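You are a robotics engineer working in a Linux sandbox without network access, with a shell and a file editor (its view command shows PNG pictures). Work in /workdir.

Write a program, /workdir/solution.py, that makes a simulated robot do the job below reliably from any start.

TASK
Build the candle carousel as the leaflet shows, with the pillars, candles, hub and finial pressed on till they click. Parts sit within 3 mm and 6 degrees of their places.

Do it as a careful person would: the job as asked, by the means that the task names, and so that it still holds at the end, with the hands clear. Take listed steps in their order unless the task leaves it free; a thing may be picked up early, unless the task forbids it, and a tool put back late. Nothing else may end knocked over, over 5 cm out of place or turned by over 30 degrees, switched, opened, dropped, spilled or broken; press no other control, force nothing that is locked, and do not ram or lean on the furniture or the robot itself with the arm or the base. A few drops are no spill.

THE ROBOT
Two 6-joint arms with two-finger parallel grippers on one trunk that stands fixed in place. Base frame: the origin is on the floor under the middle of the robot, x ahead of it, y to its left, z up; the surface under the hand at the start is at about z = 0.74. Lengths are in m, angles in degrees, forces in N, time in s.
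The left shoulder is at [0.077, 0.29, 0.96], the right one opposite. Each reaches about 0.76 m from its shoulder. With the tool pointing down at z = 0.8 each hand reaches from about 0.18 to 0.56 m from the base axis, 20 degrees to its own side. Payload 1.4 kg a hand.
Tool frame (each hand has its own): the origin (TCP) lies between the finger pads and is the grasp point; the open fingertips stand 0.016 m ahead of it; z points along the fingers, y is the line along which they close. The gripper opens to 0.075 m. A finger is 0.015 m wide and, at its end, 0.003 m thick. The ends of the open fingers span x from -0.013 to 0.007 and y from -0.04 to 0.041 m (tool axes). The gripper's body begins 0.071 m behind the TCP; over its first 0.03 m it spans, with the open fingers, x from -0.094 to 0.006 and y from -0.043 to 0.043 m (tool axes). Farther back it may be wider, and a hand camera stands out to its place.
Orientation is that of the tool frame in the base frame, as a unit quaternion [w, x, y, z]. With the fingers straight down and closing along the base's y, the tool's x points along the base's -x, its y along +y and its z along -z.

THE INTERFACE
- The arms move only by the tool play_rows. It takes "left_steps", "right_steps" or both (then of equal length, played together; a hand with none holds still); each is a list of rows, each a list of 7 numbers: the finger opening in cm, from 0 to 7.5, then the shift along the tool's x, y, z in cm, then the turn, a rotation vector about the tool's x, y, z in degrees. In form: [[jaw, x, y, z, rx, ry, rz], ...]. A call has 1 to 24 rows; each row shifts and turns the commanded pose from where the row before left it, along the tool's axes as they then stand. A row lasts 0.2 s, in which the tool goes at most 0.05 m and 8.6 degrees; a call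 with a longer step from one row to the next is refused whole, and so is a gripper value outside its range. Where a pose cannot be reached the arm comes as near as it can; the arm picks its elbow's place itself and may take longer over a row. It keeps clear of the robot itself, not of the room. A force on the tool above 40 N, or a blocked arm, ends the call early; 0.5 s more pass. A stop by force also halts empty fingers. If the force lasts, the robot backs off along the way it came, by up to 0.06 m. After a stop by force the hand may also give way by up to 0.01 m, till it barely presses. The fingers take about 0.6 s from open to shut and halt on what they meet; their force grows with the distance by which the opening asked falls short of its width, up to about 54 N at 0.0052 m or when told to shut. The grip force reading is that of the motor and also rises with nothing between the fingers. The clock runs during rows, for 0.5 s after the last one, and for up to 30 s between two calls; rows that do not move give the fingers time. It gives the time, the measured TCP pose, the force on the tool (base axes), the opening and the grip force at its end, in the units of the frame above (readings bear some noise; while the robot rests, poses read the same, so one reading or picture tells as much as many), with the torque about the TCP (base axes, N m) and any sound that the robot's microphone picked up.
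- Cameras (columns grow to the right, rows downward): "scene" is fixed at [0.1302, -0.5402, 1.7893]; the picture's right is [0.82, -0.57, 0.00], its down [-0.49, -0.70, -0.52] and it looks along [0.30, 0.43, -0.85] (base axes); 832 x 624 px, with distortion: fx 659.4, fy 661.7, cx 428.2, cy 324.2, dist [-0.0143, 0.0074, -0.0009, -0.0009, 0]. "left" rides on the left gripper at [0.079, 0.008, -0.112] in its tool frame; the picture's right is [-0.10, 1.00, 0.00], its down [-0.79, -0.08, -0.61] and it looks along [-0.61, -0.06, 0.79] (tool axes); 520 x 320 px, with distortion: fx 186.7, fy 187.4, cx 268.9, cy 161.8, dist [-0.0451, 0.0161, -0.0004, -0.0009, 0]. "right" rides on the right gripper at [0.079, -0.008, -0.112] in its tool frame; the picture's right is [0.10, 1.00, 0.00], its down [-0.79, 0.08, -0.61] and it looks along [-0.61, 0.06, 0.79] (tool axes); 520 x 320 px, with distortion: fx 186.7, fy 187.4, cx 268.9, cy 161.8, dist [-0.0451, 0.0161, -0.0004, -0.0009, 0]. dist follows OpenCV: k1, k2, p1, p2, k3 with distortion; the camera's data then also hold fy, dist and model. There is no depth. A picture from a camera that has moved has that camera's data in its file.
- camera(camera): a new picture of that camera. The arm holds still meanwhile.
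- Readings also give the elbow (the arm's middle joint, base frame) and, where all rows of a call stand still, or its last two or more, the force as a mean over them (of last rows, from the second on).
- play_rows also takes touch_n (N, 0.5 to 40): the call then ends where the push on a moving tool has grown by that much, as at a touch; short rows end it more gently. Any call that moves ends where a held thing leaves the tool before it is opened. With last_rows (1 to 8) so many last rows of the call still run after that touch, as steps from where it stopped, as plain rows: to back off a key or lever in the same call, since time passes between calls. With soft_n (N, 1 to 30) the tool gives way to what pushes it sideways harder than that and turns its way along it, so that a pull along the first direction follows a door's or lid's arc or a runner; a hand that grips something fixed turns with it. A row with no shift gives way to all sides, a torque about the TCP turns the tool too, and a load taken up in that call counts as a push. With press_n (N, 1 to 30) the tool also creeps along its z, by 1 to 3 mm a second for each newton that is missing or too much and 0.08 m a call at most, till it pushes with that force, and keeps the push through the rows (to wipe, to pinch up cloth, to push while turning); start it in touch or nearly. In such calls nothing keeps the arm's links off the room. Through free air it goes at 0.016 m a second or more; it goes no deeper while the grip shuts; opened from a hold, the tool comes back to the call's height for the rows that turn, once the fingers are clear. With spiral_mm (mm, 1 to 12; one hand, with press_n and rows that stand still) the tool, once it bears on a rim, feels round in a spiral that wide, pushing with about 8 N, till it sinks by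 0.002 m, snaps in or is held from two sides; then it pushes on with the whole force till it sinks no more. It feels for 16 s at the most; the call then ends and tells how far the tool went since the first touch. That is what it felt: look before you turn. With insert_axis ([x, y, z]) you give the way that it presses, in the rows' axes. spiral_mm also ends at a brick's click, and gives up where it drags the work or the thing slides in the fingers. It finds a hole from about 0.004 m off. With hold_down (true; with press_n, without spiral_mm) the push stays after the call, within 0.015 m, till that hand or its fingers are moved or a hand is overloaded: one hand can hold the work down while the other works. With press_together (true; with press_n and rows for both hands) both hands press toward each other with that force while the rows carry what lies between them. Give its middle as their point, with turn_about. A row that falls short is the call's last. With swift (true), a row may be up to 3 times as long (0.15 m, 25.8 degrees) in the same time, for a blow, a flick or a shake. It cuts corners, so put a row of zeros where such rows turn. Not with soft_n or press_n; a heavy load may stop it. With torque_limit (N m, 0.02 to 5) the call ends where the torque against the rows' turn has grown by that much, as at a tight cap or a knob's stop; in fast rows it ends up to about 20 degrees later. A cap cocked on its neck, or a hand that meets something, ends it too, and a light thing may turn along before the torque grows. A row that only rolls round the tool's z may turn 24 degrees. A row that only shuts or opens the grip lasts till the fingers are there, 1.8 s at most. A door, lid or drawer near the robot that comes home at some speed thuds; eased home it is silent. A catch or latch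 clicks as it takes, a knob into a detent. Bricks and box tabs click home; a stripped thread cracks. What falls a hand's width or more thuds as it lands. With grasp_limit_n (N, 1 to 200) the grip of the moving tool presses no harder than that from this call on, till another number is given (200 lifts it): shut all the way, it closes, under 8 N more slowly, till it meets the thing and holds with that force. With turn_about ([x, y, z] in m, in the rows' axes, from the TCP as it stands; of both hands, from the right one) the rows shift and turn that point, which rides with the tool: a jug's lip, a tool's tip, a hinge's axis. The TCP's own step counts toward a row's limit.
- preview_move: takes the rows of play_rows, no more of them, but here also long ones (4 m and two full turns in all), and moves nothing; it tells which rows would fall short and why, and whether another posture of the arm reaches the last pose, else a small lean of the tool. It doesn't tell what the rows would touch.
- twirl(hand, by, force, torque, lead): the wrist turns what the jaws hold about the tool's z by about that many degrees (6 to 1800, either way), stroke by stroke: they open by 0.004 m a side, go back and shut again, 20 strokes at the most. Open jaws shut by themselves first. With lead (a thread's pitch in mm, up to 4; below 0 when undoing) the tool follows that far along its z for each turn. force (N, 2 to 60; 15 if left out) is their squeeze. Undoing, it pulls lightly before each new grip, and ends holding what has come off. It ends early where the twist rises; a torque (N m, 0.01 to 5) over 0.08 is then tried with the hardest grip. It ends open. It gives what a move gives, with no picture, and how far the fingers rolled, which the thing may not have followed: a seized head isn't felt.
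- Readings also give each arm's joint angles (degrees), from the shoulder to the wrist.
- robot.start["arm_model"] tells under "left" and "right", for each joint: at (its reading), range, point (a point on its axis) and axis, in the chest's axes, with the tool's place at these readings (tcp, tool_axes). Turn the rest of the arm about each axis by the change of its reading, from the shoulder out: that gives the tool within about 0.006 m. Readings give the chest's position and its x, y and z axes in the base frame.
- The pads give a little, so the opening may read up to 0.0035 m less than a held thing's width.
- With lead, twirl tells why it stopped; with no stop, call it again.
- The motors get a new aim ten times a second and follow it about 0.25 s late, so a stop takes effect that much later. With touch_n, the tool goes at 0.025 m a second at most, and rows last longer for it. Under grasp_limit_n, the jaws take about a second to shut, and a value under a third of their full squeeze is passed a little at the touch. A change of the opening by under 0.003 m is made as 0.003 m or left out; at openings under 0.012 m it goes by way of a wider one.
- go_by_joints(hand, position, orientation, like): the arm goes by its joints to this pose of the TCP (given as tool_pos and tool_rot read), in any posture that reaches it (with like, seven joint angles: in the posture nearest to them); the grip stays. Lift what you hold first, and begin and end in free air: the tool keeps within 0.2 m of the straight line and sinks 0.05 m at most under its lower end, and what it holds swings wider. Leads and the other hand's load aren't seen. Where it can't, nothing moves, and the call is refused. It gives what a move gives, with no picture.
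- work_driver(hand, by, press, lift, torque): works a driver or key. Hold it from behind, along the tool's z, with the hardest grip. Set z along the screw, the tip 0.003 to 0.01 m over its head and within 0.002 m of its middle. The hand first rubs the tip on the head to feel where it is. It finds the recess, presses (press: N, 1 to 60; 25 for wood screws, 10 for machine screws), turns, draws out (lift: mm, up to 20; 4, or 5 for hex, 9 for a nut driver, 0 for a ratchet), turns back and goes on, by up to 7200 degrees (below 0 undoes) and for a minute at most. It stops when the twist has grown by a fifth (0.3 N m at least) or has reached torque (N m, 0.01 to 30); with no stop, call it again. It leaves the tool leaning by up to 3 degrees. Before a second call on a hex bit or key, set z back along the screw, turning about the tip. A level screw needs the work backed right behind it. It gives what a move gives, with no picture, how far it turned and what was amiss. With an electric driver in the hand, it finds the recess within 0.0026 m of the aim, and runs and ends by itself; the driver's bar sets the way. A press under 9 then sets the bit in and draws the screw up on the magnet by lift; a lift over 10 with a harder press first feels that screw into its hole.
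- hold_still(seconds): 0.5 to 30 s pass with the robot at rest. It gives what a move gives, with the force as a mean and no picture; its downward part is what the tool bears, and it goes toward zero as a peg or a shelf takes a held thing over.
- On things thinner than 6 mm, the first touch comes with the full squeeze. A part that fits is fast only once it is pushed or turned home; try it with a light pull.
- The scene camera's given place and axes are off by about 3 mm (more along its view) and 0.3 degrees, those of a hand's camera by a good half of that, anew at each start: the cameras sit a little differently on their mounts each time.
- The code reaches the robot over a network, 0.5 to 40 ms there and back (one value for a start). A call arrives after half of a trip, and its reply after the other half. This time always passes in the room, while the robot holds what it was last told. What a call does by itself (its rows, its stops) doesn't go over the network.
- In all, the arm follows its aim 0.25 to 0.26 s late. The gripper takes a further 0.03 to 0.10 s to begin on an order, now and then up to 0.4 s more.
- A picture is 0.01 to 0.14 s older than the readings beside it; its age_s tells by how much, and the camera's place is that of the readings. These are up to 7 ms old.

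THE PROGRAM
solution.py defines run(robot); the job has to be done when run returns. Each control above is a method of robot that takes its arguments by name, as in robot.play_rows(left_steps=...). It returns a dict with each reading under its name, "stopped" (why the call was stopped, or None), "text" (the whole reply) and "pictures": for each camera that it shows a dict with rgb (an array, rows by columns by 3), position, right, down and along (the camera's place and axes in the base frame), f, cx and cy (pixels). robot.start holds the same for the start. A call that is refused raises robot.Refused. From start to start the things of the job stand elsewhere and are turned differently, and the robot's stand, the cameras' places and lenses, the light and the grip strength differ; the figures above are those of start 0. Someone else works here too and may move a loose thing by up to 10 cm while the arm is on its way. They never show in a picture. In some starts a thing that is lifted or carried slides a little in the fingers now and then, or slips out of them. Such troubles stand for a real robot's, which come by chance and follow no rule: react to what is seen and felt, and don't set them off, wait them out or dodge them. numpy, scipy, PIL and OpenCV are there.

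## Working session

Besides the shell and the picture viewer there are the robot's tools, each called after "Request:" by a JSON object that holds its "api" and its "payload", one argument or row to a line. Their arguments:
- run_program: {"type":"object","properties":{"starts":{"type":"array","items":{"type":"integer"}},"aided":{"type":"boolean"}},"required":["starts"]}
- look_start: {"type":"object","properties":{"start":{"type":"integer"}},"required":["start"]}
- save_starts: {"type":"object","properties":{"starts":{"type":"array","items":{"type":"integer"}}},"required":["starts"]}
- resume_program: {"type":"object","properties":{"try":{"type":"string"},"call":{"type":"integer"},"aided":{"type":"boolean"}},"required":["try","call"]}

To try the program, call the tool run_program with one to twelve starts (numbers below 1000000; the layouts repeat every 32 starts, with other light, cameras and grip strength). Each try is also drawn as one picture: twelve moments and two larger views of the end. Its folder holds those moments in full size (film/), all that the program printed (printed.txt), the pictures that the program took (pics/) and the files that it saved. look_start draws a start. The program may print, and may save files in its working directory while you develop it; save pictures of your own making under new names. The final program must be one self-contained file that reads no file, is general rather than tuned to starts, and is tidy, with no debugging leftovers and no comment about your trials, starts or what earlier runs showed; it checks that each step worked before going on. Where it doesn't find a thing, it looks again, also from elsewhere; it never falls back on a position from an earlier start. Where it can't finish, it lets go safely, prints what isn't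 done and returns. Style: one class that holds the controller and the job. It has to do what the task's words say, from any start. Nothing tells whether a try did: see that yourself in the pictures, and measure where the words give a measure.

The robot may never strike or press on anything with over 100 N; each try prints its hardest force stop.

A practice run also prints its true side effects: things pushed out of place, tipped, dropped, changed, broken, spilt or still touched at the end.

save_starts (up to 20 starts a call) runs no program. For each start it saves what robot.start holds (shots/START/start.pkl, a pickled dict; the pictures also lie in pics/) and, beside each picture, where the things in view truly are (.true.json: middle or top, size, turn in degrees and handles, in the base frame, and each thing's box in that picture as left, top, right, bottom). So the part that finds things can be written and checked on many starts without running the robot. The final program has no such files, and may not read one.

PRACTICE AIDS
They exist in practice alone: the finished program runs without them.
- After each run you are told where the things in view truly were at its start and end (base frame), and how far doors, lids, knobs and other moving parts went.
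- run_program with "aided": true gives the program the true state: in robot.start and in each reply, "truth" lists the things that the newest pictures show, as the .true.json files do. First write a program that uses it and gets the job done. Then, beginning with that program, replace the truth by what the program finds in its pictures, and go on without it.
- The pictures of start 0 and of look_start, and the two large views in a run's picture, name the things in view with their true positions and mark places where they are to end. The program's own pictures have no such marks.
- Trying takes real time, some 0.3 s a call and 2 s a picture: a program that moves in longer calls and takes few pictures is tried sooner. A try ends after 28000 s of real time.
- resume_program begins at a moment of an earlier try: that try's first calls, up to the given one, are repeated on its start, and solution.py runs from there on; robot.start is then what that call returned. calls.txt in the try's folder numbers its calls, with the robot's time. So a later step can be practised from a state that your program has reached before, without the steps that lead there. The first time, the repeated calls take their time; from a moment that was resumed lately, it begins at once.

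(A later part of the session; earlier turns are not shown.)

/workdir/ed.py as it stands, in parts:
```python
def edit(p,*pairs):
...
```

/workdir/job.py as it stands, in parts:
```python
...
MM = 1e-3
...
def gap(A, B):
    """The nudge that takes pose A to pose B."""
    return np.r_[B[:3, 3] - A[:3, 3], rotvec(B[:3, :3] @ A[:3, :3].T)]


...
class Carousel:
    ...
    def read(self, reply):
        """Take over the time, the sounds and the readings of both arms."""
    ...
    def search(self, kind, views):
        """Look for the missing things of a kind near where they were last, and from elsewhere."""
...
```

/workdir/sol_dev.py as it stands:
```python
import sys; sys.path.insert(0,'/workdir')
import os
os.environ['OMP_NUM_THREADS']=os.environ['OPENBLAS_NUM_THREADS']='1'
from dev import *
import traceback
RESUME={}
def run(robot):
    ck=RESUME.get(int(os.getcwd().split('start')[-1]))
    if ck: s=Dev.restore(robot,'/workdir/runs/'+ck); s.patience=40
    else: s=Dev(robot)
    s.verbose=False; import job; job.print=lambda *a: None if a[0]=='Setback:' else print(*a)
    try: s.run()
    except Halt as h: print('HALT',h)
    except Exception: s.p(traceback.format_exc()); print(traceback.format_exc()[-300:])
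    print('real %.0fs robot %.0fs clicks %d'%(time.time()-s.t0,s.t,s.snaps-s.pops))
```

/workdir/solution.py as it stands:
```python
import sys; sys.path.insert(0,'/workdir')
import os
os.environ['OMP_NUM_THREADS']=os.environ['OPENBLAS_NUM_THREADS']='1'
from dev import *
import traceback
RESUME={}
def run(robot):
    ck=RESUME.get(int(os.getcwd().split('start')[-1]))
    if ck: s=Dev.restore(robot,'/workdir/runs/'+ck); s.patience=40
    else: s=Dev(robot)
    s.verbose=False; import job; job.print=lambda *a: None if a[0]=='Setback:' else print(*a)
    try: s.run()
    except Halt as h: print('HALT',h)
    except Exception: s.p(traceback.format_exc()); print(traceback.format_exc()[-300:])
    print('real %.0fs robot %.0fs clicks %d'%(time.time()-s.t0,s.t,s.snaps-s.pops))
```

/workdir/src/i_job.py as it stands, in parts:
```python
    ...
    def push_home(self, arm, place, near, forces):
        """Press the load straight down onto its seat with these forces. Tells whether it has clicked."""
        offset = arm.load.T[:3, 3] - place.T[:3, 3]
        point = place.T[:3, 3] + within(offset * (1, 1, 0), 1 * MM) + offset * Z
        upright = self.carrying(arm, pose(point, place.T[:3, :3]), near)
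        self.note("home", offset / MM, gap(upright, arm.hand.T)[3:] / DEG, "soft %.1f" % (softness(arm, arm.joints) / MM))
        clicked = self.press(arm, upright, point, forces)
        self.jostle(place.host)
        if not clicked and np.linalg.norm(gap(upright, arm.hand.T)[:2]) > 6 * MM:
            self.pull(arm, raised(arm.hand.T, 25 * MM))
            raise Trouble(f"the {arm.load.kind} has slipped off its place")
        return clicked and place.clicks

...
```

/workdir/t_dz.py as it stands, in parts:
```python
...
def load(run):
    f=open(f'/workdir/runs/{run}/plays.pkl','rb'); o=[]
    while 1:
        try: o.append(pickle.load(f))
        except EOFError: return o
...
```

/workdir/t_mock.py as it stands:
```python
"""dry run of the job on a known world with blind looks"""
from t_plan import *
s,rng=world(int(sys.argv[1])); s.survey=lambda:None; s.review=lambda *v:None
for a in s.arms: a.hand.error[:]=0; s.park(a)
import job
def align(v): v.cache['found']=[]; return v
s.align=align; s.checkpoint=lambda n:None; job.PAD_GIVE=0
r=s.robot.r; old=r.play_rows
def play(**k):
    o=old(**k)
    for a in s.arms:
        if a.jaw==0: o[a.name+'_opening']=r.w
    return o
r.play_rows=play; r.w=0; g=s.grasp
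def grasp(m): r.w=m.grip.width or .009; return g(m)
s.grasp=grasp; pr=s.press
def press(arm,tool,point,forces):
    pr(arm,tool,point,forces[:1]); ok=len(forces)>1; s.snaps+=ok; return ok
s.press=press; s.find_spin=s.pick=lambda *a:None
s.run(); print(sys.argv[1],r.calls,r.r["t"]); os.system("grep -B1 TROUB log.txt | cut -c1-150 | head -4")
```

```bash
cd /workdir && cat > e_tmp.py <<'E'
from ed import edit
edit('i_job.py',
("if not clicked and np.linalg.norm(gap(upright, arm.hand.T)[:2]) > 6 * MM:","if not (clicked or arm.load.seat) and np.linalg.norm(gap(upright, arm.hand.T)[:2]) > 6 * MM:"))
E
python3 e_tmp.py; python3 build.py; grep -n "sure" src/*.py | grep -v "^src/i_job"; grep -n "def belies" -A6 src/*.py; grep -n "def destination" -A32 src/h_plan.py; sed -i "s#^RESUME=.*#RESUME={313:'078_start313/c864.ck'}#" sol_dev.py; cp sol_dev.py solution.py
```

```text
src/c_camera.py:74:    """A picture with its exposure and colour cast evened out on the table top."""
src/e2_grips.py:142:SUNK, PROUD = 4.5 * MM, 2.2 * MM     # how deep a part is surely in its hole, and how high surely not home
src/f_control.py:33:    sure: bool = True           # how the load sits
src/f_control.py:376:        unsure = arm is not None and self.doubt(arm.hand)[3:].max() > 0.6 * DEG
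src/f_control.py:377:        if unsure:
src/f_control.py:379:        view.cache["found"], evidence = self.fit(view, wanted, free, (6, 4, 3, 2, 1.5)[not unsure:], prior)
src/g_find.py:5:    def measure_table(self, view):
src/g_find.py:162:            unsure = []
src/g_find.py:170:                    unsure.append(thing)
src/g_find.py:171:            missing = [thing for thing in self.kit if thing.kind == kind and thing not in self.things + unsure]
src/g_find.py:173:            while missing + unsure and (sighting := next(sightings, None)):
src/g_find.py:176:                near = [one for one in unsure if np.linalg.norm(apply(one.T, one.shape.centre) - middle) < within_reach]
src/g_find.py:177:                for thing in (near or missing or sorted(unsure, key=doubted.get) * bool(sighting.share > 0.9))[:1]:
src/g_find.py:185:                    (missing if thing in missing else unsure).remove(thing)
src/g_find.py:186:            self.things += unsure
src/g_find.py:187:            paint(canvas, unsure)
src/g_find.py:190:        """Measure how fast those vanes turn that keep moving by themselves."""
src/g_find.py:238:        self.review(self.measure_table(self.look()))
src/h_plan.py:163:                if square and arm.sure or place.host is None:
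src/d_fit.py:136:def belies(view, thing, least=0.2):
src/d_fit.py-137-    """Whether a picture ought to show a thing's edges but does not."""
src/d_fit.py-138-    share, count = agreement(view.cache["found"], thing)
src/d_fit.py-139-    return count >= 20 and share < least
src/d_fit.py-140-
src/d_fit.py-141-
src/d_fit.py-142-def shows(view, thing, least):
150:    def destination(self, arm, wish):
151-        """The place, and the tool's pose there, for the load as it is held: the one wished for, its like or a stop."""
152-        part, solids = arm.load, self.solids(arm.load)
153-        spins = spin(KEYED.get(part.kind, np.arange(72) * 5 * DEG)) @ inv(part.local)
154-        square = part.kind != "vane" or abs(part.local[1, 1]) > math.cos(10 * DEG) and not (wish and wish.host is None)
155-        likes = self.vacant(part.kind) if wish in self.seats[part.kind] else [wish] * (wish is not None)
156-        if part.kind == "vane" and wish and wish.host is None and wish.T[2, 2] > 0.8:
157-            spot = pose(wish.T[:3, 3] * (1, 1, 0), about(Z, yaw_of(wish.T)))
158-            likes += [Place(None, spot @ resting("vane", *angles)) for *angles, _ in STANDS["vane"][-2:]]
159-        for places in (lambda: [(like, 3 * (like is not wish)) for like in likes], lambda: self.stops(part, 40),
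160-                       lambda: self.stops(part, 200), lambda: self.drops(part, 200)):
161-            best = Move()
162-            for place, penalty in places():
163-                if square and arm.sure or place.host is None:
164-                    falls = np.array([0, 6 * MM] if place.host is None else [0])     # if the fingertips land first
165-                    tools = np.array([raised(place.T @ spins, fall) for fall in falls])
166-                    costs = self.rate(arm, tools, arm.opening + JAW_PLAY, solids, place, ease=1, rise=27 * MM)
167-                    costs = (costs + falls[:, None] / (2 * MM)).min(0)
168-                    best = min(best, Move(costs.min() + penalty, hold=place.T @ spins[costs.argmin()], place=place))
169-            if best.cost < np.inf:
170-                return best.place, best.hold
171-        raise Trouble(f"there is no place for the {part.kind}")
172-
173-    def removal(self, part, obstacles, blocked=None):
174-        """The best move that sets a part down clear of more obstacles, and far from a part that it has blocked."""
175-        stops = [self.station(part, *stop, solids=self.solids(part) + obstacles) for stop in self.stops(part, 60)
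176-                 if blocked is None or np.linalg.norm(gap(blocked.T, stop[0].T)[:2]) > NEAR]
177-        return self.cheapest(part, self.station(part, self.spot(part)), stops,
178-                             [stop.penalty + (stop.costs + grip_table(part.kind)[0]).min() for stop in stops])
179-
180-    def clearing(self, last_chance):
181-        """A move that takes a part away from where the finished carousel would keep the hands from it."""
182-        base = self.first("base")
```

Request:
{"api": "resume_program", "payload": {
  "try": "078_start313",
  "call": 864,
  "aided": true
}}

```text
start 313: the program ran to its end; ended at 1307 s after 51 calls; force stops 0; side effects: none; picture: runs/079_start313/film.png
truly, at the start (base frame, m): carousel base middle [0.51, 0.092, 0.756], turned -89.0 degrees; turntable middle [0.457, -0.414, 0.83], turned -10.0 degrees; fir tree middle [0.532, -0.088, 0.771], turned 162.0 degrees; fir tree middle [0.318, -0.219, 0.771], turned -29.0 degrees; fir tree middle [0.326, -0.263, 0.771], turned 180.0 degrees; three-armed yoke middle [0.721, -0.209, 0.752], turned 114.0 degrees; vane middle [0.524, 0.601, 0.747], turned 103.0 degrees; vane middle [0.449, 0.373, 0.767], turned -2.0 degrees; vane middle [0.445, 0.298, 0.767], turned -2.0 degrees; vane middle [0.732, 0.456, 0.747], turned 22.0 degrees; vane middle [0.649, 0.221, 0.747], turned -81.0 degrees; vane middle [0.638, 0.343, 0.747], turned -27.0 degrees; pillar middle [0.446, -0.065, 0.825], turned -88.0 degrees; candle middle [0.391, -0.067, 0.783], turned -88.0 degrees; pillar middle [0.448, -0.117, 0.825], turned -88.0 degrees; candle middle [0.393, -0.119, 0.783], turned -88.0 degrees
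truly, at the end (base frame, m): carousel base middle [0.511, 0.092, 0.756], turned -89.0 degrees; turntable middle [0.511, 0.092, 0.844], turned 146.0 degrees; fir tree middle [0.525, 0.062, 0.801], turned 178.0 degrees; fir tree middle [0.529, 0.121, 0.801], turned 145.0 degrees; fir tree middle [0.476, 0.095, 0.801], turned -115.0 degrees; three-armed yoke middle [0.502, 0.076, 0.901], turned 151.0 degrees; vane middle [0.487, 0.025, 0.962], turned -109.0 degrees; vane middle [0.534, 0.159, 0.962], turned 71.0 degrees; vane middle [0.464, 0.146, 0.962], turned 131.0 degrees; vane middle [0.557, 0.039, 0.962], turned -49.0 degrees; vane middle [0.58, 0.106, 0.962], turned 11.0 degrees; vane middle [0.441, 0.079, 0.962], turned -169.0 degrees; pillar middle [0.584, 0.094, 0.823], turned -118.0 degrees; candle middle [0.558, 0.178, 0.797], turned -101.0 degrees; pillar middle [0.475, 0.029, 0.823], turned -36.0 degrees; candle middle [0.561, 0.008, 0.797], turned -32.0 degrees
All parts are built in.
real 60s robot 1307s clicks 8
```

```bash
cd /workdir && cut -c1-200 runs/079_start313/log.txt | head -70
```

```text
[1220] CHECKPOINT c864 call 864 real 0 robot 0
[1220]    STEP finial
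[1220] LOOK 218 scene moved [ 0. -0.  0.  0.  0.  0.] 0.77s 
[1220]    MOVE finial left cost 5.7 from [352.1 192.  748.8] to ('hub', array([508.8,  98.7, 960.7])) grip [ 0.  0. 20.] [-0.6  0.  -0.8]    [0. 1. 0.]
[1227] LOOK 219 left moved [-1.1  0.   0.  -0.1 -0.1  0. ] 0.49s pill 0.44/81
[1227]    DOUBT tray 0.59/223 0.01 0.02 [468.  378.7 740.7]
[1227]    confirm finial 0.79/40 True [ 0.1  0.3 -0.1] [-0.1 -0.  -0. ]
[1230] LOOK 220 left moved [-0.1  0.2  0.4 -0.1 -0.   0.1] 0.51s pill 0.34/52 tray 0.44/153
[1231]    shut 17.4 18.6 [-0.8  0.5  0.9]
[1233] LOOK 221 left moved [-0.1  0.5 -0.   0.1  0.   0.2] 0.42s fini 0.54/24
[1233]    load 0.54/24
[1240] LOOK 222 left moved [ 0.1  0.  -0.7  0.2  0.1  0. ] 0.56s hub 0.44/28 fini 0.22/25
[1240]    load 0.22/25
[1240]    SLID? 6 0.27/6 0.37/9 0.52/17
[1240] LOOK 223 scene moved [ 0. -0.  0.  0.  0.  0.] 0.89s 
[1244] LOOK 224 left moved [-0.  -0.1  0.5  0.  -0.1 -0. ] 0.45s hub 0.45/29 fini 0.21/25
[1244]    load 0.21/25
[1244]    SLID? 5 0.35/7 0.36/8 0.42/11
[1244]    TROUBLE it cannot be seen how the finial sits in the jaws

[1244] CHECKPOINT c880 call 880 real 22 robot 13
[1244]    STEP finial
[1248]  play l 6 {'firm': True} at [ 503.3   94.6 1057.2] w 17.4 left hand out of reach, approached as far as the arm can: row 6 (row 6: joint 4 at its end (1 is at the shoulder); short by 0.005 m and
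[1248] LOOK 225 left moved [ 0.4 -0.2 -0.1 -0.  -0.   0.1] 0.35s yoke 0.51/32 hub 0.24/18 fini 0.31/24
[1248]    load 0.31/24
[1248]    SLID? 7 0.35/8 0.33/5 0.43/10
[1258] LOOK 226 left moved [-0.3 -0.8 -0.1 -0.1 -0.1 -0.2] 0.58s yoke 0.49/37 hub 0.37/26 fini 0.37/26
[1258]    load 0.37/26
[1258]    SLID? 10 0.36/7 0.38/9 0.66/13
[1258] LOOK 227 scene moved [ 0.  0.  0. -0.  0.  0.] 0.87s 
[1262] LOOK 228 left moved [-0.5  0.7  0.7  0.1  0.1 -0.1] 0.43s fini 0.29/26
[1262]    load 0.29/26
[1262]    SLID? 7 0.34/7 0.52/10 0.56/15
[1271]    down 11 0.5,0.9,2.5/0.0 0.1,0.5,-0.0/0.0 -0.4,-0.2,-3.8/0.0 -0.2,-0.2,-6.7/0.0 -0.6,-0.7,-9.0/0.0
[1271]    home [-0.6 -0.7  2.5] [ 0.   0.3 -0.2] soft 6.3
[1275]  play l 19 {'firm': True} at [507.6 103.6 994.3] w 17.4 heard: snap
[1275]    push 14 [ 0.3 -0.6 -1.6] 1
[1278] LOOK 229 left moved [ 0.5 -0.5 -0.6 -0.1 -0.1  0. ] 0.65s fini 0.20/43
[1278]    RELEASED finial 0.20/43 [ 0.  -0.   0.8] tilt 0.2
[1278] LOOK 230 scene moved [ 0.  0. -0. -0.  0.  0.] 0.73s 
[1289] LOOK 231 left moved [ 0.2  0.5  0.3  0.  -0.   0.1] 0.51s 
[1300] LOOK 232 right moved [ 0.3 -0.8  0.7  0.1 -0.1 -0.1] 0.59s 
[1300]    INSPECT yok -0.2 tur -0.2 can -0.3 can -0.3 van 0.7 tre 0.6 can 0.1 hub -0.4 tre 0.7 tre 0.6 van 0.3 pil -0.3 pil 0.1 pil 0.0 van 0.2 van 0.7 van 0.4 van -0.2 fin 1.0

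[1300] CHECKPOINT c912 call 912 real 57 robot 39
[1300]    STEP None
[1300] LOOK 233 scene moved [ 0.  0. -0.  0.  0.  0.] 0.62s 
```

```bash
cd /workdir && python3 - <<'E'
import glob,re,numpy as np
for f in sorted(glob.glob('runs/0[67]*_start*/log.txt')):
    L=open(f).read().split('\n'); kind=None; out=[]
    for i,l in enumerate(L):
        m=re.search(r'MOVE (\w+)|REPRESS (\w+)',l)
        if m: kind=m.group(1) or 're'; 
        if kind=='finial':
            if m: out.append('|')
            m2=re.search(r' load ([\d./]+)',l)
            if m2: out.append(m2.group(1))
            if 'SLID [' in l: out.append('SLID')
            if 'TROUBLE' in l: out.append('T:'+l.split('TROUBLE')[1][:25])
            if ' home ' in l: out.append('home')
    if out and (any(o.startswith(('0.0','0.1','0.2','0.3','T:')) for o in out)): print(f.split('/')[1],' '.join(out)[:250])
E
```

```text
062_start203 | 0.37/24 0.44/23 SLID 0.81/27 | 0.83/27 0.32/30 SLID 0.53/27 0.58/27 home
062_start210 | 0.65/50 T: no clear way for the rig 0.72/49 0.86/46 | 0.74/32 0.88/28 0.85/30 home
064_start217 | 0.56/27 0.39/29 0.28/29 home
064_start224 | 0.37/30 0.42/29 | 0.70/37 0.74/41 0.70/41 home
064_start225 | 0.78/45 T: no clear way for the rig 0.85/46 0.69/47 0.70/47 home
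064_start226 | 0.52/35 0.75/27 | 0.91/34 T: no clear way for the lef 0.89/32 0.92/32 0.94/31 home
070_start211 | T: something keeps the jaws | 0.60/43 0.66/43 0.82/41 home
070_start216 | T: the finial lies otherwis | 0.62/46 0.84/45 | 0.63/30 0.74/30 0.80/31 home
070_start220 | 0.80/50 0.75/51 | T: out of the right arm's r | T: out of the right arm's r | T: out of the right arm's r | T: out of the right arm's r | T: out of the right arm's r | T: out of the right arm's r | T: out of the right arm's r | 0.80/47 0.87/46 | T:
071_start212 | 0.38/30 0.61/27 | 0.81/29 0.86/28 0.89/28 home
071_start234 | T: the right arm was stoppe | 0.77/26 0.87/27 | 0.91/33 0.91/34 0.88/33 home
071_start236 | 0.81/42 T: no clear way for the rig 0.84/45 0.71/43 0.74/43 home
072_start251 | T: no clear way for the lef | 0.63/50 0.65/53 | 0.79/33 0.87/33 0.88/33 home
072_start256 | 0.34/25 0.70/23 | T: the finial lies otherwis | 0.81/39 0.73/34 0.72/40 home
074_start267 | 0.35/25 SLID 0.74/38 | 0.68/33 0.62/32 | 0.83/31 0.89/29 0.81/31 home
076_start272 | T: something keeps the jaws | 0.83/45 0.79/44 0.81/45 0.79/46 home
078_start313 | 0.68/28 0.26/28 0.21/25 SLID home
078_start314 | T: the finial lies otherwis | 0.35/31 0.60/35 | 0.66/35 0.82/34 0.82/34 home
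079_start313 | 0.54/24 0.22/25 0.21/25 T: it cannot be seen how th 0.31/24 0.37/26 0.29/26 home
```

```bash
cd /workdir && sed -i "s#^RESUME=.*#RESUME={}#" sol_dev.py && python3 finalize.py && cp -r src src_v79 && cp final.py final_v79.py && cp final.py solution.py && wc final.py && grep -n "note\|trace\|tried\b" final.py | head; export OMP_NUM_THREADS=1; timeout 200 python3 t_mock.py 1 2>&1 | tail -3
```

```text
unused names []
2819 lines; over 120: 0 over 130: 0
  2819  19144 149772 final.py
1578:                self.retrace(arm, np.array(way))
1587:    def retrace(self, arm, way):
1734:        kind, best, tried = self.probe.kind, Sighting(), []
1738:            if poor or len(tried) >= 10 or best.share > 1.05 and kind not in self.fallen:
1740:            if not any(alike(kind, poses[k], other) for other in tried):
1742:                tried += [poses[k], self.probe.T]
Not done: 1 x turntable not built in, 3 x tree not built in, 3 x pillar not built in, 3 x candle not built in, 1 x yoke not built in, 1 x hub not built in, 6 x vane not built in, 1 x finial not built in
1 2 7.6000000000000005
```

Request:
{"api": "run_program", "payload": {
  "starts": [110,111,112,113,114,115,116,117]
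}}

```text
start 110: the program ran to its end; ended at 1345 s after 987 calls; force stops 0; side effects: none; picture: runs/080_start110/film.png
truly, at the start (base frame, m): carousel base middle [0.44, 0.01, 0.756], turned -97.0 degrees; turntable middle [0.263, -0.421, 0.83], turned -94.0 degrees; fir tree middle [0.58, -0.206, 0.771], turned 12.0 degrees; fir tree middle [0.521, -0.218, 0.771], turned -1.0 degrees; fir tree middle [0.448, -0.452, 0.771], turned -40.0 degrees; three-armed yoke middle [0.624, -0.359, 0.752], turned -126.0 degrees; vane middle [0.387, 0.406, 0.751], turned 97.0 degrees; vane middle [0.376, 0.244, 0.762], turned 93.0 degrees; vane middle [0.569, 0.472, 0.747], turned 44.0 degrees; vane middle [0.717, 0.388, 0.747], turned 157.0 degrees; vane middle [0.556, 0.279, 0.767], turned -1.0 degrees; vane middle [0.555, 0.204, 0.767], turned -1.0 degrees; pillar middle [0.457, -0.195, 0.825], turned -107.0 degrees; candle middle [0.404, -0.179, 0.783], turned -107.0 degrees; pillar middle [0.442, -0.245, 0.825], turned -107.0 degrees; candle middle [0.389, -0.229, 0.783], turned -107.0 degrees
truly, at the end (base frame, m): carousel base middle [0.44, 0.011, 0.756], turned -97.0 degrees; turntable middle [0.44, 0.01, 0.844], turned 174.0 degrees; fir tree middle [0.467, -0.01, 0.801], turned 69.0 degrees; fir tree middle [0.443, 0.044, 0.801], turned -112.0 degrees; fir tree middle [0.408, -0.003, 0.802], turned -33.0 degrees; three-armed yoke middle [0.459, 0.008, 0.901], turned -97.0 degrees; vane middle [0.482, 0.068, 0.962], turned 54.0 degrees; vane middle [0.412, 0.075, 0.962], turned 114.0 degrees; vane middle [0.398, -0.047, 0.962], turned -126.0 degrees; vane middle [0.37, 0.018, 0.962], turned 174.0 degrees; vane middle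 [0.469, -0.054, 0.962], turned -66.0 degrees; vane middle [0.51, 0.003, 0.962], turned -6.0 degrees; pillar middle [0.512, 0.002, 0.823], turned -14.0 degrees; candle middle [0.343, 0.022, 0.797], turned -95.0 degrees; pillar middle [0.396, -0.048, 0.823], turned -61.0 degrees; candle middle [0.499, 0.089, 0.797], turned -123.0 degrees
Setback: the creeping vane is not where it was heading
Setback: the pillar lies otherwise than expected
Setback: the pillar lies otherwise than expected
Setback: the vane lies otherwise than expected
All parts are built in.

start 111: the program ran to its end; ended at 1171 s after 825 calls; force stops 0; side effects: none; picture: runs/080_start111/film.png
truly, at the start (base frame, m): carousel base middle [0.461, -0.043, 0.756], turned 91.0 degrees; turntable middle [0.293, -0.572, 0.83], turned -85.0 degrees; fir tree middle [0.484, -0.192, 0.771], turned -116.0 degrees; fir tree middle [0.459, -0.262, 0.771], turned 64.0 degrees; fir tree middle [0.384, -0.348, 0.771], turned 161.0 degrees; three-armed yoke middle [0.509, -0.439, 0.752], turned -83.0 degrees; vane middle [0.374, 0.307, 0.752], turned -111.0 degrees; vane middle [0.347, 0.449, 0.747], turned 154.0 degrees; vane middle [0.264, 0.041, 0.747], turned 136.0 degrees; vane middle [0.611, 0.355, 0.747], turned -109.0 degrees; vane middle [0.49, 0.24, 0.767], turned 0.0 degrees; vane middle [0.628, 0.138, 0.747], turned 17.0 degrees; pillar middle [0.402, -0.206, 0.825], turned -90.0 degrees; candle middle [0.347, -0.206, 0.783], turned -90.0 degrees; pillar middle [0.402, -0.258, 0.825], turned -90.0 degrees; candle middle [0.347, -0.258, 0.783], turned -90.0 degrees
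truly, at the end (base frame, m): carousel base middle [0.461, -0.042, 0.756], turned 91.0 degrees; turntable middle [0.461, -0.043, 0.844], turned 113.0 degrees; fir tree middle [0.492, -0.029, 0.801], turned -142.0 degrees; fir tree middle [0.434, -0.022, 0.802], turned -27.0 degrees; fir tree middle [0.457, -0.076, 0.801], turned 68.0 degrees; three-armed yoke middle [0.47, -0.027, 0.901], turned -29.0 degrees; vane middle [0.434, -0.108, 0.962], turned -112.0 degrees; vane middle [0.391, -0.052, 0.962], turned -172.0 degrees; vane middle [0.417, 0.013, 0.962], turned 128.0 degrees; vane middle [0.488, 0.023, 0.962], turned 68.0 degrees; vane middle [0.531, -0.033, 0.962], turned 8.0 degrees; vane middle [0.504, -0.099, 0.962], turned -52.0 degrees; pillar middle [0.388, -0.043, 0.823], turned -60.0 degrees; candle middle [0.413, -0.128, 0.797], turned -165.0 degrees; pillar middle [0.498, -0.105, 0.823], turned -19.0 degrees; candle middle [0.411, 0.042, 0.797], turned -69.0 degrees
All parts are built in.

start 112: the program ran to its end; ended at 1464 s after 1030 calls; force stops 0; side effects: none; picture: runs/080_start112/film.png
truly, at the start (base frame, m): carousel base middle [0.532, 0.021, 0.756], turned -85.0 degrees; turntable middle [0.427, -0.516, 0.83], turned -63.0 degrees; fir tree middle [0.311, -0.163, 0.771], turned -88.0 degrees; fir tree middle [0.354, 0.002, 0.771], turned 57.0 degrees; fir tree middle [0.317, -0.105, 0.771], turned 130.0 degrees; three-armed yoke middle [0.614, -0.341, 0.752], turned 21.0 degrees; vane middle [0.402, 0.351, 0.767], turned 9.0 degrees; vane middle [0.612, 0.457, 0.747], turned 54.0 degrees; vane middle [0.424, 0.203, 0.767], turned 9.0 degrees; vane middle [0.459, 0.504, 0.747], turned -21.0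 degrees; vane middle [0.769, 0.301, 0.747], turned 92.0 degrees; vane middle [0.572, 0.225, 0.767], turned 9.0 degrees; pillar middle [0.473, -0.178, 0.825], turned -90.0 degrees; candle middle [0.418, -0.178, 0.783], turned -90.0 degrees; pillar middle [0.473, -0.23, 0.825], turned -90.0 degrees; candle middle [0.418, -0.23, 0.783], turned -90.0 degrees
truly, at the end (base frame, m): carousel base middle [0.532, 0.021, 0.756], turned -85.0 degrees; turntable middle [0.532, 0.021, 0.844], turned 45.0 degrees; fir tree middle [0.556, -0.003, 0.801], turned 94.0 degrees; fir tree middle [0.499, 0.012, 0.802], turned 132.0 degrees; fir tree middle [0.541, 0.054, 0.801], turned 116.0 degrees; three-armed yoke middle [0.522, 0.037, 0.901], turned 35.0 degrees; vane middle [0.572, 0.08, 0.962], turned 55.0 degrees; vane middle [0.461, 0.027, 0.962], turned 175.0 degrees; vane middle [0.603, 0.015, 0.962], turned -5.0 degrees; vane middle [0.492, -0.037, 0.962], turned -125.0 degrees; vane middle [0.501, 0.085, 0.962], turned 115.0 degrees; vane middle [0.562, -0.043, 0.962], turned -65.0 degrees; pillar middle [0.604, 0.028, 0.823], turned -130.0 degrees; candle middle [0.588, -0.059, 0.797], turned -49.0 degrees; pillar middle [0.501, -0.045, 0.823], turned -40.0 degrees; candle middle [0.434, 0.012, 0.797], turned -45.0 degrees
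Setback: the vane has crept out of the jaws' way
Setback: the jaws missed the vane
Setback: the vane lies otherwise than expected
All parts are built in.

start 113: the program ran to its end; ended at 1397 s after 1086 calls; force stops 0; side effects: none; picture: runs/080_start113/film.png
truly, at the start (base frame, m): carousel base middle [0.47, 0.096, 0.756], turned -94.0 degrees; turntable middle [0.388, -0.373, 0.83], turned 156.0 degrees; fir tree middle [0.26, -0.034, 0.771], turned -55.0 degrees; fir tree middle [0.268, -0.095, 0.771], turned 60.0 degrees; fir tree middle [0.488, -0.065, 0.771], turned 45.0 degrees; three-armed yoke middle [0.619, -0.224, 0.752], turned -39.0 degrees; vane middle [0.269, 0.393, 0.747], turned 120.0 degrees; vane middle [0.417, 0.573, 0.747], turned -173.0 degrees; vane middle [0.429, 0.294, 0.751], turned -105.0 degrees; vane middle [0.635, 0.53, 0.747], turned 20.0 degrees; vane middle [0.54, 0.39, 0.767], turned 0.0 degrees; vane middle [0.563, 0.3, 0.747], turned -136.0 degrees; pillar middle [0.423, -0.078, 0.825], turned -90.0 degrees; candle middle [0.368, -0.078, 0.783], turned -90.0 degrees; pillar middle [0.423, -0.13, 0.825], turned -90.0 degrees; candle middle [0.368, -0.13, 0.783], turned -90.0 degrees
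truly, at the end (base frame, m): carousel base middle [0.471, 0.096, 0.756], turned -94.0 degrees; turntable middle [0.471, 0.096, 0.844], turned 151.0 degrees; fir tree middle [0.488, 0.126, 0.802], turned -128.0 degrees; fir tree middle [0.488, 0.067, 0.801], turned -100.0 degrees; fir tree middle [0.437, 0.096, 0.801], turned -54.0 degrees; three-armed yoke middle [0.463, 0.113, 0.901], turned 26.0 degrees; vane middle [0.406, 0.125, 0.962], turned 156.0 degrees; vane middle [0.528, 0.138, 0.962], turned 36.0 degrees; vane middle [0.536, 0.068, 0.962], turned -24.0 degrees; vane middle [0.479, 0.026, 0.962], turned -84.0 degrees; vane middle [0.414, 0.054, 0.962], turned -144.0 degrees; vane middle [0.463, 0.167, 0.962], turned 96.0 degrees; pillar middle [0.544, 0.091, 0.823], turned -123.0 degrees; candle middle [0.526, 0.177, 0.797], turned -98.0 degrees; pillar middle [0.439, 0.162, 0.823], turned -79.0 degrees; candle middle [0.373, 0.103, 0.797], turned -65.0 degrees
Setback: the candle would not go in
Setback: the hands cannot get at the vane
Setback: the vane lies otherwise than expected
Setback: there is no place for the vane
All parts are built in.

start 114: the program ran to its end; ended at 1203 s after 908 calls; force stops 0; side effects: none; picture: runs/080_start114/film.png
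truly, at the start (base frame, m): carousel base middle [0.472, 0.011, 0.756], turned -91.0 degrees; turntable middle [0.364, -0.433, 0.844], turned -110.0 degrees; fir tree middle [0.277, -0.045, 0.771], turned 74.0 degrees; fir tree middle [0.257, -0.308, 0.771], turned -110.0 degrees; fir tree middle [0.621, -0.18, 0.771], turned -124.0 degrees; three-armed yoke middle [0.577, -0.365, 0.752], turned 172.0 degrees; vane middle [0.257, 0.236, 0.747], turned -97.0 degrees; vane middle [0.415, 0.472, 0.751], turned 90.0 degrees; vane middle [0.375, 0.238, 0.767], turned 0.0 degrees; vane middle [0.574, 0.375, 0.747], turned -61.0 degrees; vane middle [0.395, 0.34, 0.755], turned -69.0 degrees; vane middle [0.609, 0.197, 0.747], turned 170.0 degrees; pillar middle [0.408, -0.188, 0.825], turned -92.0 degrees; candle middle [0.353, -0.186, 0.783], turned -92.0 degrees; pillar middle [0.406, -0.24, 0.825], turned -92.0 degrees; candle middle [0.351, -0.238, 0.783], turned -92.0 degrees
truly, at the end (base frame, m): carousel base middle [0.472, 0.011, 0.756], turned -91.0 degrees; turntable middle [0.472, 0.011, 0.844], turned 121.0 degrees; fir tree middle [0.501, 0.029, 0.801], turned 26.0 degrees; fir tree middle [0.472, -0.023, 0.802], turned -137.0 degrees; fir tree middle [0.442, 0.027, 0.801], turned 167.0 degrees; three-armed yoke middle [0.49, 0.012, 0.901], turned -91.0 degrees; vane middle [0.403, 0.029, 0.962], turned 166.0 degrees; vane middle [0.491, -0.057, 0.962], turned -74.0 degrees; vane middle [0.541, -0.006, 0.962], turned -14.0 degrees; vane middle [0.521, 0.062, 0.962], turned 46.0 degrees; vane middle [0.422, -0.04, 0.962], turned -134.0 degrees; vane middle [0.453, 0.079, 0.962], turned 106.0 degrees; pillar middle [0.545, 0.01, 0.823], turned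 -114.0 degrees; candle middle [0.523, 0.095, 0.797], turned -98.0 degrees; pillar middle [0.437, 0.075, 0.823], turned -88.0 degrees; candle middle [0.374, 0.013, 0.797], turned -34.0 degrees
All parts are built in.

start 115: the program ran to its end; ended at 1449 s after 970 calls; force stops 0; side effects: none; picture: runs/080_start115/film.png
truly, at the start (base frame, m): carousel base middle [0.559, -0.004, 0.756], turned -96.0 degrees; turntable middle [0.443, -0.436, 0.844], turned -126.0 degrees; fir tree middle [0.365, -0.119, 0.771], turned -95.0 degrees; fir tree middle [0.321, -0.035, 0.771], turned -122.0 degrees; fir tree middle [0.577, -0.16, 0.771], turned -178.0 degrees; three-armed yoke middle [0.646, -0.403, 0.752], turned -105.0 degrees; vane middle [0.44, 0.365, 0.767], turned 0.0 degrees; vane middle [0.444, 0.251, 0.755], turned 82.0 degrees; vane middle [0.316, 0.194, 0.747], turned -87.0 degrees; vane middle [0.455, 0.485, 0.747], turned 136.0 degrees; vane middle [0.698, 0.361, 0.747], turned 12.0 degrees; vane middle [0.63, 0.208, 0.747], turned -151.0 degrees; pillar middle [0.475, -0.176, 0.825], turned -87.0 degrees; candle middle [0.42, -0.179, 0.783], turned -87.0 degrees; pillar middle [0.478, -0.228, 0.825], turned -87.0 degrees; candle middle [0.423, -0.231, 0.783], turned -87.0 degrees
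truly, at the end (base frame, m): carousel base middle [0.559, -0.004, 0.756], turned -96.0 degrees; turntable middle [0.559, -0.004, 0.844], turned 61.0 degrees; fir tree middle [0.53, -0.022, 0.802], turned 31.0 degrees; fir tree middle [0.558, 0.03, 0.801], turned 30.0 degrees; fir tree middle [0.589, -0.02, 0.801], turned -105.0 degrees; three-armed yoke middle [0.577, -0.006, 0.901], turned -96.0 degrees; vane middle [0.552, 0.067, 0.962], turned 96.0 degrees; vane middle [0.502, -0.046, 0.962], turned -144.0 degrees; vane middle [0.624, -0.032, 0.962], turned -24.0 degrees; vane middle [0.567, -0.074, 0.962], turned -84.0 degrees; vane middle [0.495, 0.025, 0.962], turned 156.0 degrees; vane middle [0.617, 0.038, 0.962], turned 36.0 degrees; pillar middle [0.632, -0.012, 0.823], turned -19.0 degrees; candle middle [0.618, 0.075, 0.797], turned -83.0 degrees; pillar middle [0.53, 0.063, 0.823], turned -118.0 degrees; candle middle [0.599, -0.093, 0.797], turned -38.0 degrees
Setback: no clear way for the left arm
All parts are built in.

start 116: the program ran to its end; ended at 2888 s after 1705 calls; force stops 1, the hardest at 40 N; side effects: none; picture: runs/080_start116/film.png
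truly, at the start (base frame, m): carousel base middle [0.513, 0.17, 0.756], turned -100.0 degrees; turntable middle [0.323, -0.274, 0.844], turned 156.0 degrees; fir tree middle [0.288, 0.192, 0.771], turned -16.0 degrees; fir tree middle [0.494, -0.012, 0.771], turned -174.0 degrees; fir tree middle [0.601, -0.018, 0.771], turned 168.0 degrees; three-armed yoke middle [0.704, -0.183, 0.752], turned 89.0 degrees; vane middle [0.332, 0.609, 0.747], turned 152.0 degrees; vane middle [0.409, 0.42, 0.755], turned 180.0 degrees; vane middle [0.39, 0.365, 0.767], turned 0.0 degrees; vane middle [0.54, 0.515, 0.767], turned 0.0 degrees; vane middle [0.604, 0.373, 0.747], turned 162.0 degrees; vane middle [0.485, 0.61, 0.747], turned 32.0 degrees; pillar middle [0.412, -0.026, 0.825], turned -96.0 degrees; candle middle [0.358, -0.021, 0.783], turned -96.0 degrees; pillar middle [0.407, -0.078, 0.825], turned -96.0 degrees; candle middle [0.353, -0.073, 0.783], turned -96.0 degrees
truly, at the end (base frame, m): carousel base middle [0.507, 0.177, 0.756], turned -101.0 degrees; turntable middle [0.507, 0.176, 0.844], turned 56.0 degrees; fir tree middle [0.509, 0.211, 0.801], turned -6.0 degrees; fir tree middle [0.535, 0.157, 0.802], turned -75.0 degrees; fir tree middle [0.476, 0.162, 0.801], turned -94.0 degrees; three-armed yoke middle [0.495, 0.162, 0.901], turned 139.0 degrees; vane middle [0.441, 0.15, 0.962], turned -158.0 degrees; vane middle [0.451, 0.221, 0.962], turned 142.0 degrees; vane middle [0.496, 0.106, 0.962], turned -98.0 degrees; vane middle [0.562, 0.133, 0.962], turned -38.0 degrees; vane middle [0.517, 0.247, 0.962], turned 82.0 degrees; vane middle [0.572, 0.203, 0.962], turned 22.0 degrees; pillar middle [0.579, 0.163, 0.823], turned 154.0 degrees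; candle middle [0.411, 0.195, 0.797], turned -98.0 degrees; pillar middle [0.46, 0.121, 0.823], turned -18.0 degrees; candle middle [0.571, 0.251, 0.797], turned -65.0 degrees
Setback: the left arm has met something
Setback: the left arm has met something
Setback: the left arm has met something
Setback: the left arm has met something
Setback: the left arm was stopped
Setback: something keeps the jaws from the turntable
Setback: the tree lies otherwise than expected
Setback: the jaws missed the tree
Setback: the pillar lies otherwise than expected
Setback: the pillar lies otherwise than expected
Setback: the pillar lies otherwise than expected
Setback: the pillar lies otherwise than expected
Not done: 2 not heard to click

start 117: the program ran to its end; ended at 1469 s after 977 calls; force stops 1, the hardest at 40 N; side effects: none; picture: runs/080_start117/film.png
truly, at the start (base frame, m): carousel base middle [0.378, 0.0, 0.756], turned -90.0 degrees; turntable middle [0.245, -0.523, 0.838], turned 24.0 degrees; fir tree middle [0.195, -0.279, 0.759], turned 71.0 degrees; fir tree middle [0.189, -0.378, 0.751], turned 86.0 degrees; fir tree middle [0.261, -0.331, 0.763], turned -77.0 degrees; three-armed yoke middle [0.547, -0.331, 0.752], turned 71.0 degrees; vane middle [0.399, 0.524, 0.747], turned 135.0 degrees; vane middle [0.308, 0.283, 0.767], turned -5.0 degrees; vane middle [0.301, 0.209, 0.767], turned -5.0 degrees; vane middle [0.527, 0.357, 0.747], turned -68.0 degrees; vane middle [0.574, 0.072, 0.747], turned -118.0 degrees; vane middle [0.19, 0.241, 0.747], turned -96.0 degrees; pillar middle [0.341, -0.168, 0.825], turned -85.0 degrees; candle middle [0.286, -0.172, 0.783], turned -85.0 degrees; pillar middle [0.345, -0.22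, 0.825], turned -85.0 degrees; candle middle [0.29, -0.224, 0.783], turned -85.0 degrees
truly, at the end (base frame, m): carousel base middle [0.378, 0.0, 0.756], turned -90.0 degrees; turntable middle [0.378, 0.0, 0.844], turned 19.0 degrees; fir tree middle [0.4, 0.026, 0.801], turned -51.0 degrees; fir tree middle [0.344, 0.007, 0.802], turned -109.0 degrees; three-armed yoke middle [0.368, -0.016, 0.901], turned 150.0 degrees; vane middle [0.321, 0.043, 0.962], turned 143.0 degrees; vane middle [0.443, 0.029, 0.962], turned 23.0 degrees; vane middle [0.386, 0.071, 0.962], turned 83.0 degrees; vane middle [0.435, -0.042, 0.962], turned -37.0 degrees; vane middle [0.37, -0.07, 0.962], turned -97.0 degrees; vane middle [0.313, -0.027, 0.962], turned -157.0 degrees; pillar middle [0.451, 0.0, 0.823], turned -116.0 degrees; candle middle [0.427, 0.085, 0.797], turned -76.0 degrees; pillar middle [0.341, 0.063, 0.823], turned -87.0 degrees; candle middle [0.28, 0.0, 0.797], turned -80.0 degrees; pillar middle [0.341, -0.063, 0.823], turned 130.0 degrees
Setback: the vane slipped out
Setback: the tree lies otherwise than expected
Setback: the jaws do not seem to hold the tree
Setback: the hands cannot get at the tree
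Setback: the right arm falls short
Setback: the right arm falls short
Setback: the right arm falls short
Setback: the vane lies otherwise than expected
Setback: the vane lies otherwise than expected
Setback: the vane lies otherwise than expected
All parts are built in.
```

View /workdir/runs/080_start116/film.png

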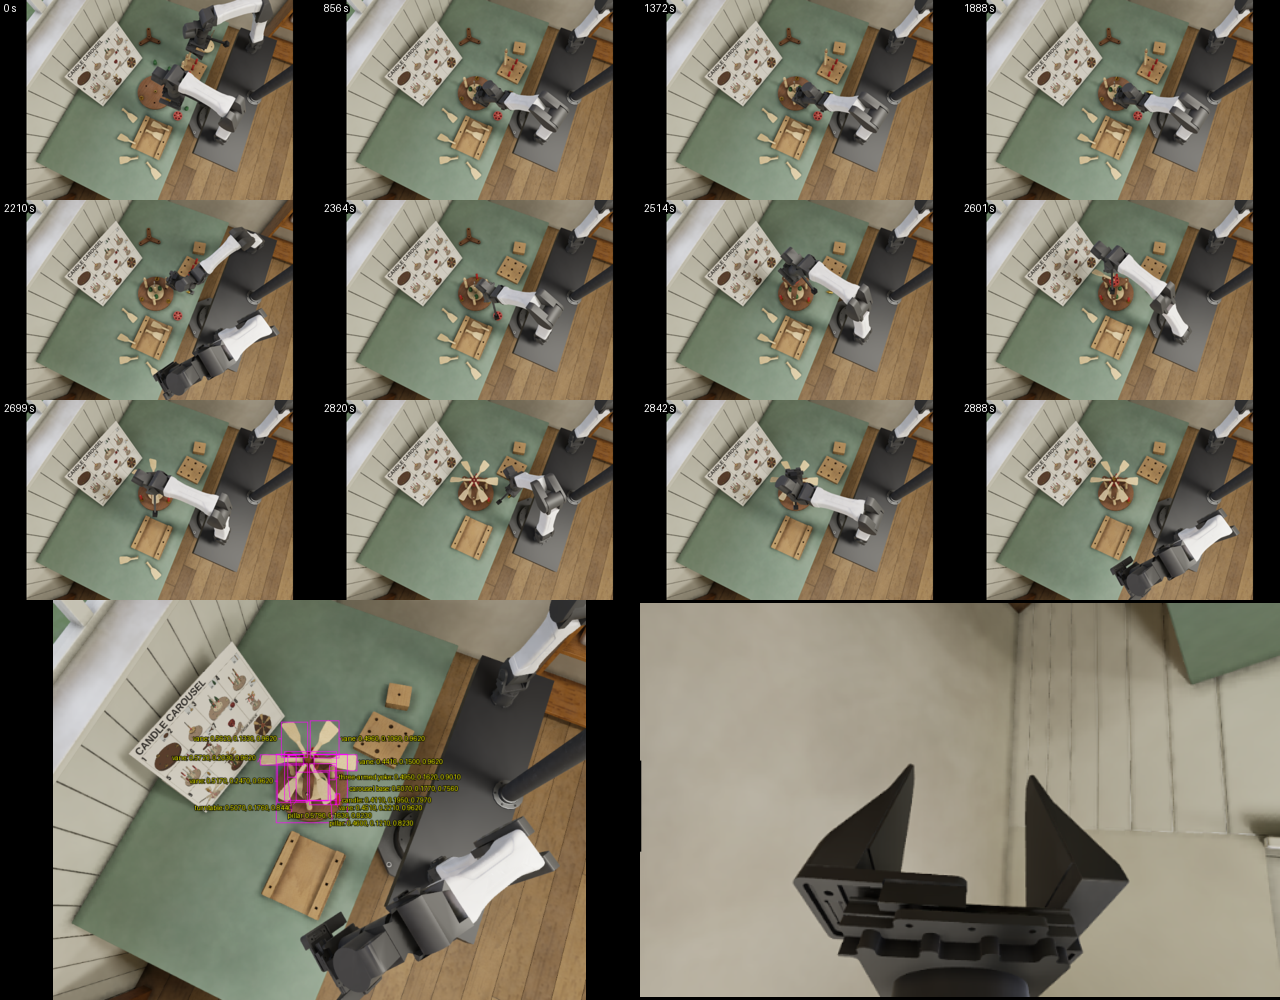

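View /workdir/runs/080_start117/film.png

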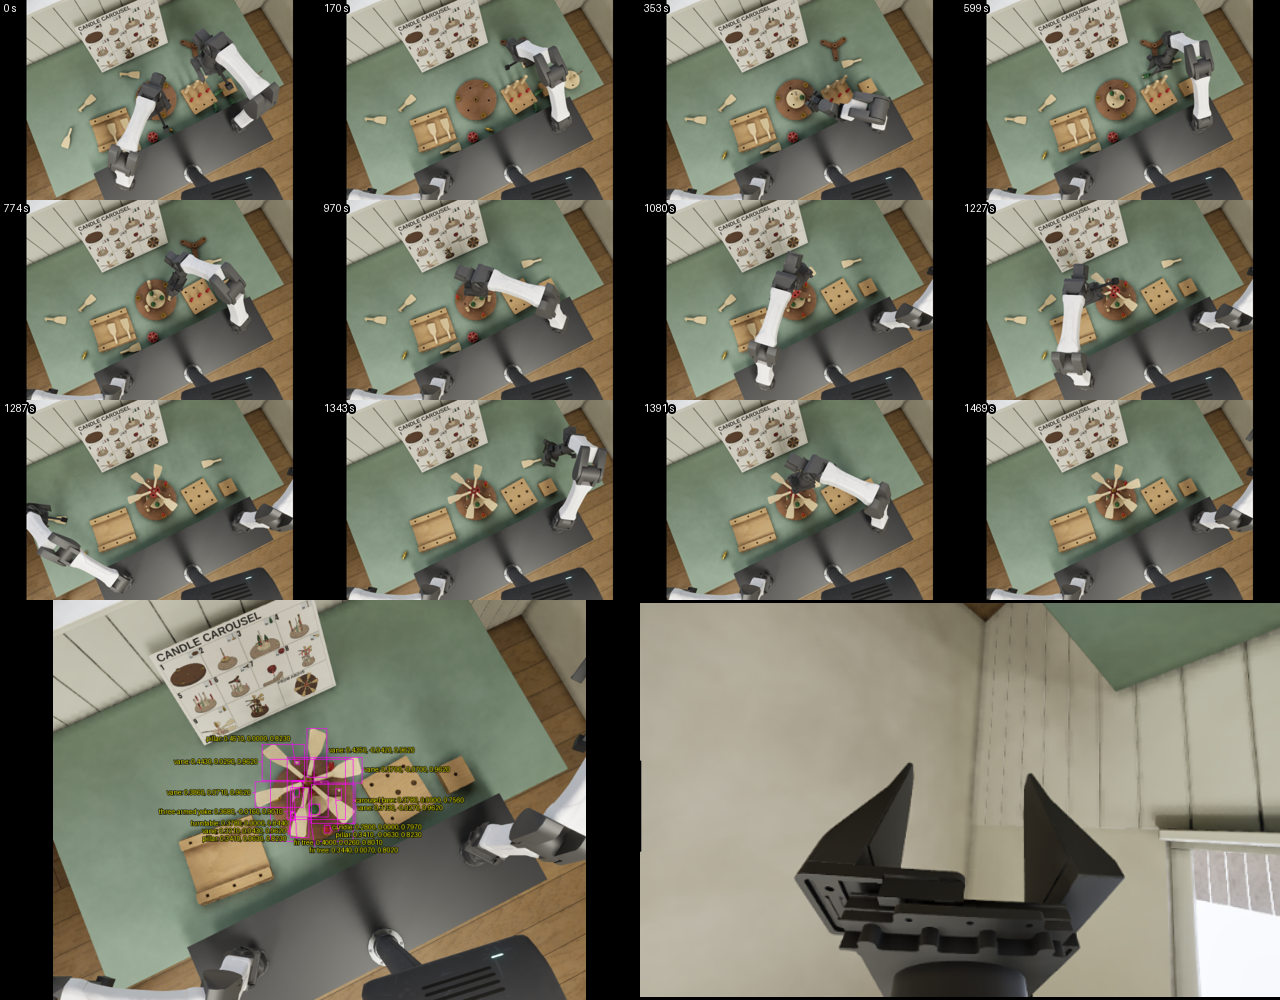

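```bash
cd /workdir; ls runs/080_start116 runs/080_start116/film; head -30 runs/080_start116/calls.txt | cut -c1-200; grep -c . runs/080_start116/calls.txt; grep -n -i "heard\|snap\|pop\|stop" runs/080_start116/calls.txt | head
```

```text
runs/080_start116:
calls.txt
film
film.png
pics
printed.txt
solution.py

runs/080_start116/film:
00_0s.png
01_856s.png
02_1372s.png
03_1888s.png
04_2210s.png
05_2364s.png
06_2514s.png
07_2601s.png
08_2699s.png
09_2820s.png
10_2842s.png
11_2888s.png
1 1.1 s hold_still
2 1.1 s camera
3 9.7 s hold_still
4 9.7 s camera
5 13.9 s play_rows
6 18.3 s play_rows
7 18.3 s camera
8 25.8 s play_rows
9 27.3 s play_rows
10 27.3 s camera
11 30.1 s play_rows
12 30.1 s camera
13 33.6 s play_rows
14 33.6 s camera
15 39.1 s play_rows
16 39.1 s camera
17 43.6 s play_rows
18 47.5 s play_rows
19 47.6 s camera
20 53.1 s play_rows
21 53.1 s camera
22 57.2 s play_rows
23 57.2 s camera
24 62.5 s play_rows
25 62.5 s camera
26 66.1 s play_rows
27 67.1 s hold_still
28 67.1 s camera
29 69.6 s play_rows
30 74.9 s play_rows
1705
```

```bash
cd /workdir && ls runs/080_start116/pics | wc -l; ls runs/080_start116/pics | sed -n '1,6p;$p'; ls runs/080_start117/pics | tail -12; cat runs/080_start116/pics/$(ls runs/080_start116/pics | grep json | sed -n 40p); awk '$2>560 && $2<1000' runs/080_start116/calls.txt | awk '{printf "%s:%s%s ", $1,$2,($4=="camera"?"C":($4=="hold_still"?"H":""))}' | fold -w 200
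```

```text
868
000_left.json
000_left.png
000_right.json
000_right.png
000_scene.json
000_scene.png
998_left.png
970_left.json
970_left.png
972_left.json
972_left.png
976_left.json
976_left.png
978_left.json
978_left.png
979_scene.json
979_scene.png
981_left.json
981_left.png
{"position": [0.3104, 0.2292, 0.8781], "right": [-0.0552, 0.9977, 0.0393], "down": [-0.0494, -0.0421, 0.9979], "along": [0.9973, 0.0532, 0.0516], "f": 186.7, "cx": 268.9, "cy": 161.8, "fy": 187.4, "dist": [-0.0451, 0.0161, -0.0004, -0.0009, 0], "model": "radial", "age_s": 0.022}323:561.1 324:566.5 325:567.2 326:568.1 327:568.1C 328:569.5 329:576.0 330:581.1 331:581.1C 332:581.7C 333:587.6 334:587.6C 335:588.9 336:589.7 337:590.4 338:591.1 339:591.9 340:592.6 341:593.3 342:59
4.0 343:594.8 344:595.5 345:596.2 346:597.4 347:598.3 348:598.4C 349:602.6C 350:603.9 351:604.7 352:605.4 353:606.2 354:606.9 355:607.6 356:608.3 357:609.1 358:609.8 359:610.5 360:611.2 361:615.4 362:
620.3 363:621.2 364:622.5 365:622.5C 366:624.0H 367:624.0C 368:633.8 369:637.5 370:637.5C 371:639.7 372:639.7C 373:640.8 374:641.5 375:642.2 376:642.9 377:643.8 378:644.5 379:645.4 380:647.1 381:647.1
C 382:654.0 383:657.4 384:657.4C 385:657.9C 386:660.8 387:660.8C 388:662.0 389:662.7 390:663.4 391:664.1 392:664.8 393:665.6 394:666.3 395:667.0 396:667.7 397:668.5 398:669.2 399:669.9 400:674.0 401:6
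79.0 402:684.1 403:689.3 404:690.2 405:691.5 406:691.5C 407:693.0H 408:693.0C 409:699.8 410:700.9 411:700.9C 412:703.3 413:703.3C 414:704.8 415:705.7 416:710.6 417:715.8 418:720.9 419:721.6 420:722.9 
421:722.9C 422:724.5H 423:724.5C 424:731.4 425:731.4C 426:733.7 427:733.8C 428:735.1 429:736.0 430:741.0 431:746.1 432:751.2 433:752.2 434:753.5 435:753.5C 436:755.1H 437:755.1C 438:762.9 439:764.2 44
0:764.2C 441:766.2 442:766.2C 443:767.6 444:768.4 445:769.1 446:769.8 447:770.5 448:771.2 449:772.2 450:777.1 451:782.2 452:787.4 453:788.3 454:789.6 455:789.6C 456:791.3H 457:791.3C 458:799.7 459:799
.7C 460:802.2 461:802.3C 462:803.7 463:808.6 464:813.8 465:818.9 466:819.6 467:820.9 468:821.0C 469:822.5H 470:822.5C 471:830.0 472:831.4 473:831.4C 474:833.4 475:833.5C 476:834.7 477:835.4 478:836.1 
479:837.0 480:842.0 481:847.1 482:852.2 483:853.2 484:854.5 485:854.5C 486:856.2H 487:856.2C 488:863.8 489:864.5 490:864.5C 491:866.9 492:866.9C 493:868.0 494:868.7 495:869.5 496:870.4 497:875.3 498:8
80.4 499:885.6 500:886.5 501:887.8 502:887.9C 503:889.3H 504:889.3C 505:897.3 506:900.0 507:900.0C 508:902.1 509:902.1C 510:903.4 511:904.3 512:909.3 513:914.4 514:919.7 515:920.7 516:922.0 517:922.0C
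 518:923.6H 519:923.6C 520:930.3 521:930.3C 522:932.7 523:932.7C 524:933.9 525:934.7 526:935.6 527:940.6 528:945.8 529:950.9 530:951.8 531:953.1 532:953.1C 533:954.7H 534:954.7C 535:963.3 536:964.0 53
7:964.0C 538:966.2 539:966.2C 540:967.7 541:968.4 542:969.3 543:974.3 544:979.4 545:984.5 546:985.5 547:986.8 548:986.8C 549:988.2H 550:988.2C 551:994.7 552:997.0 553:997.0C 554:999.4 555:999.4C 
```

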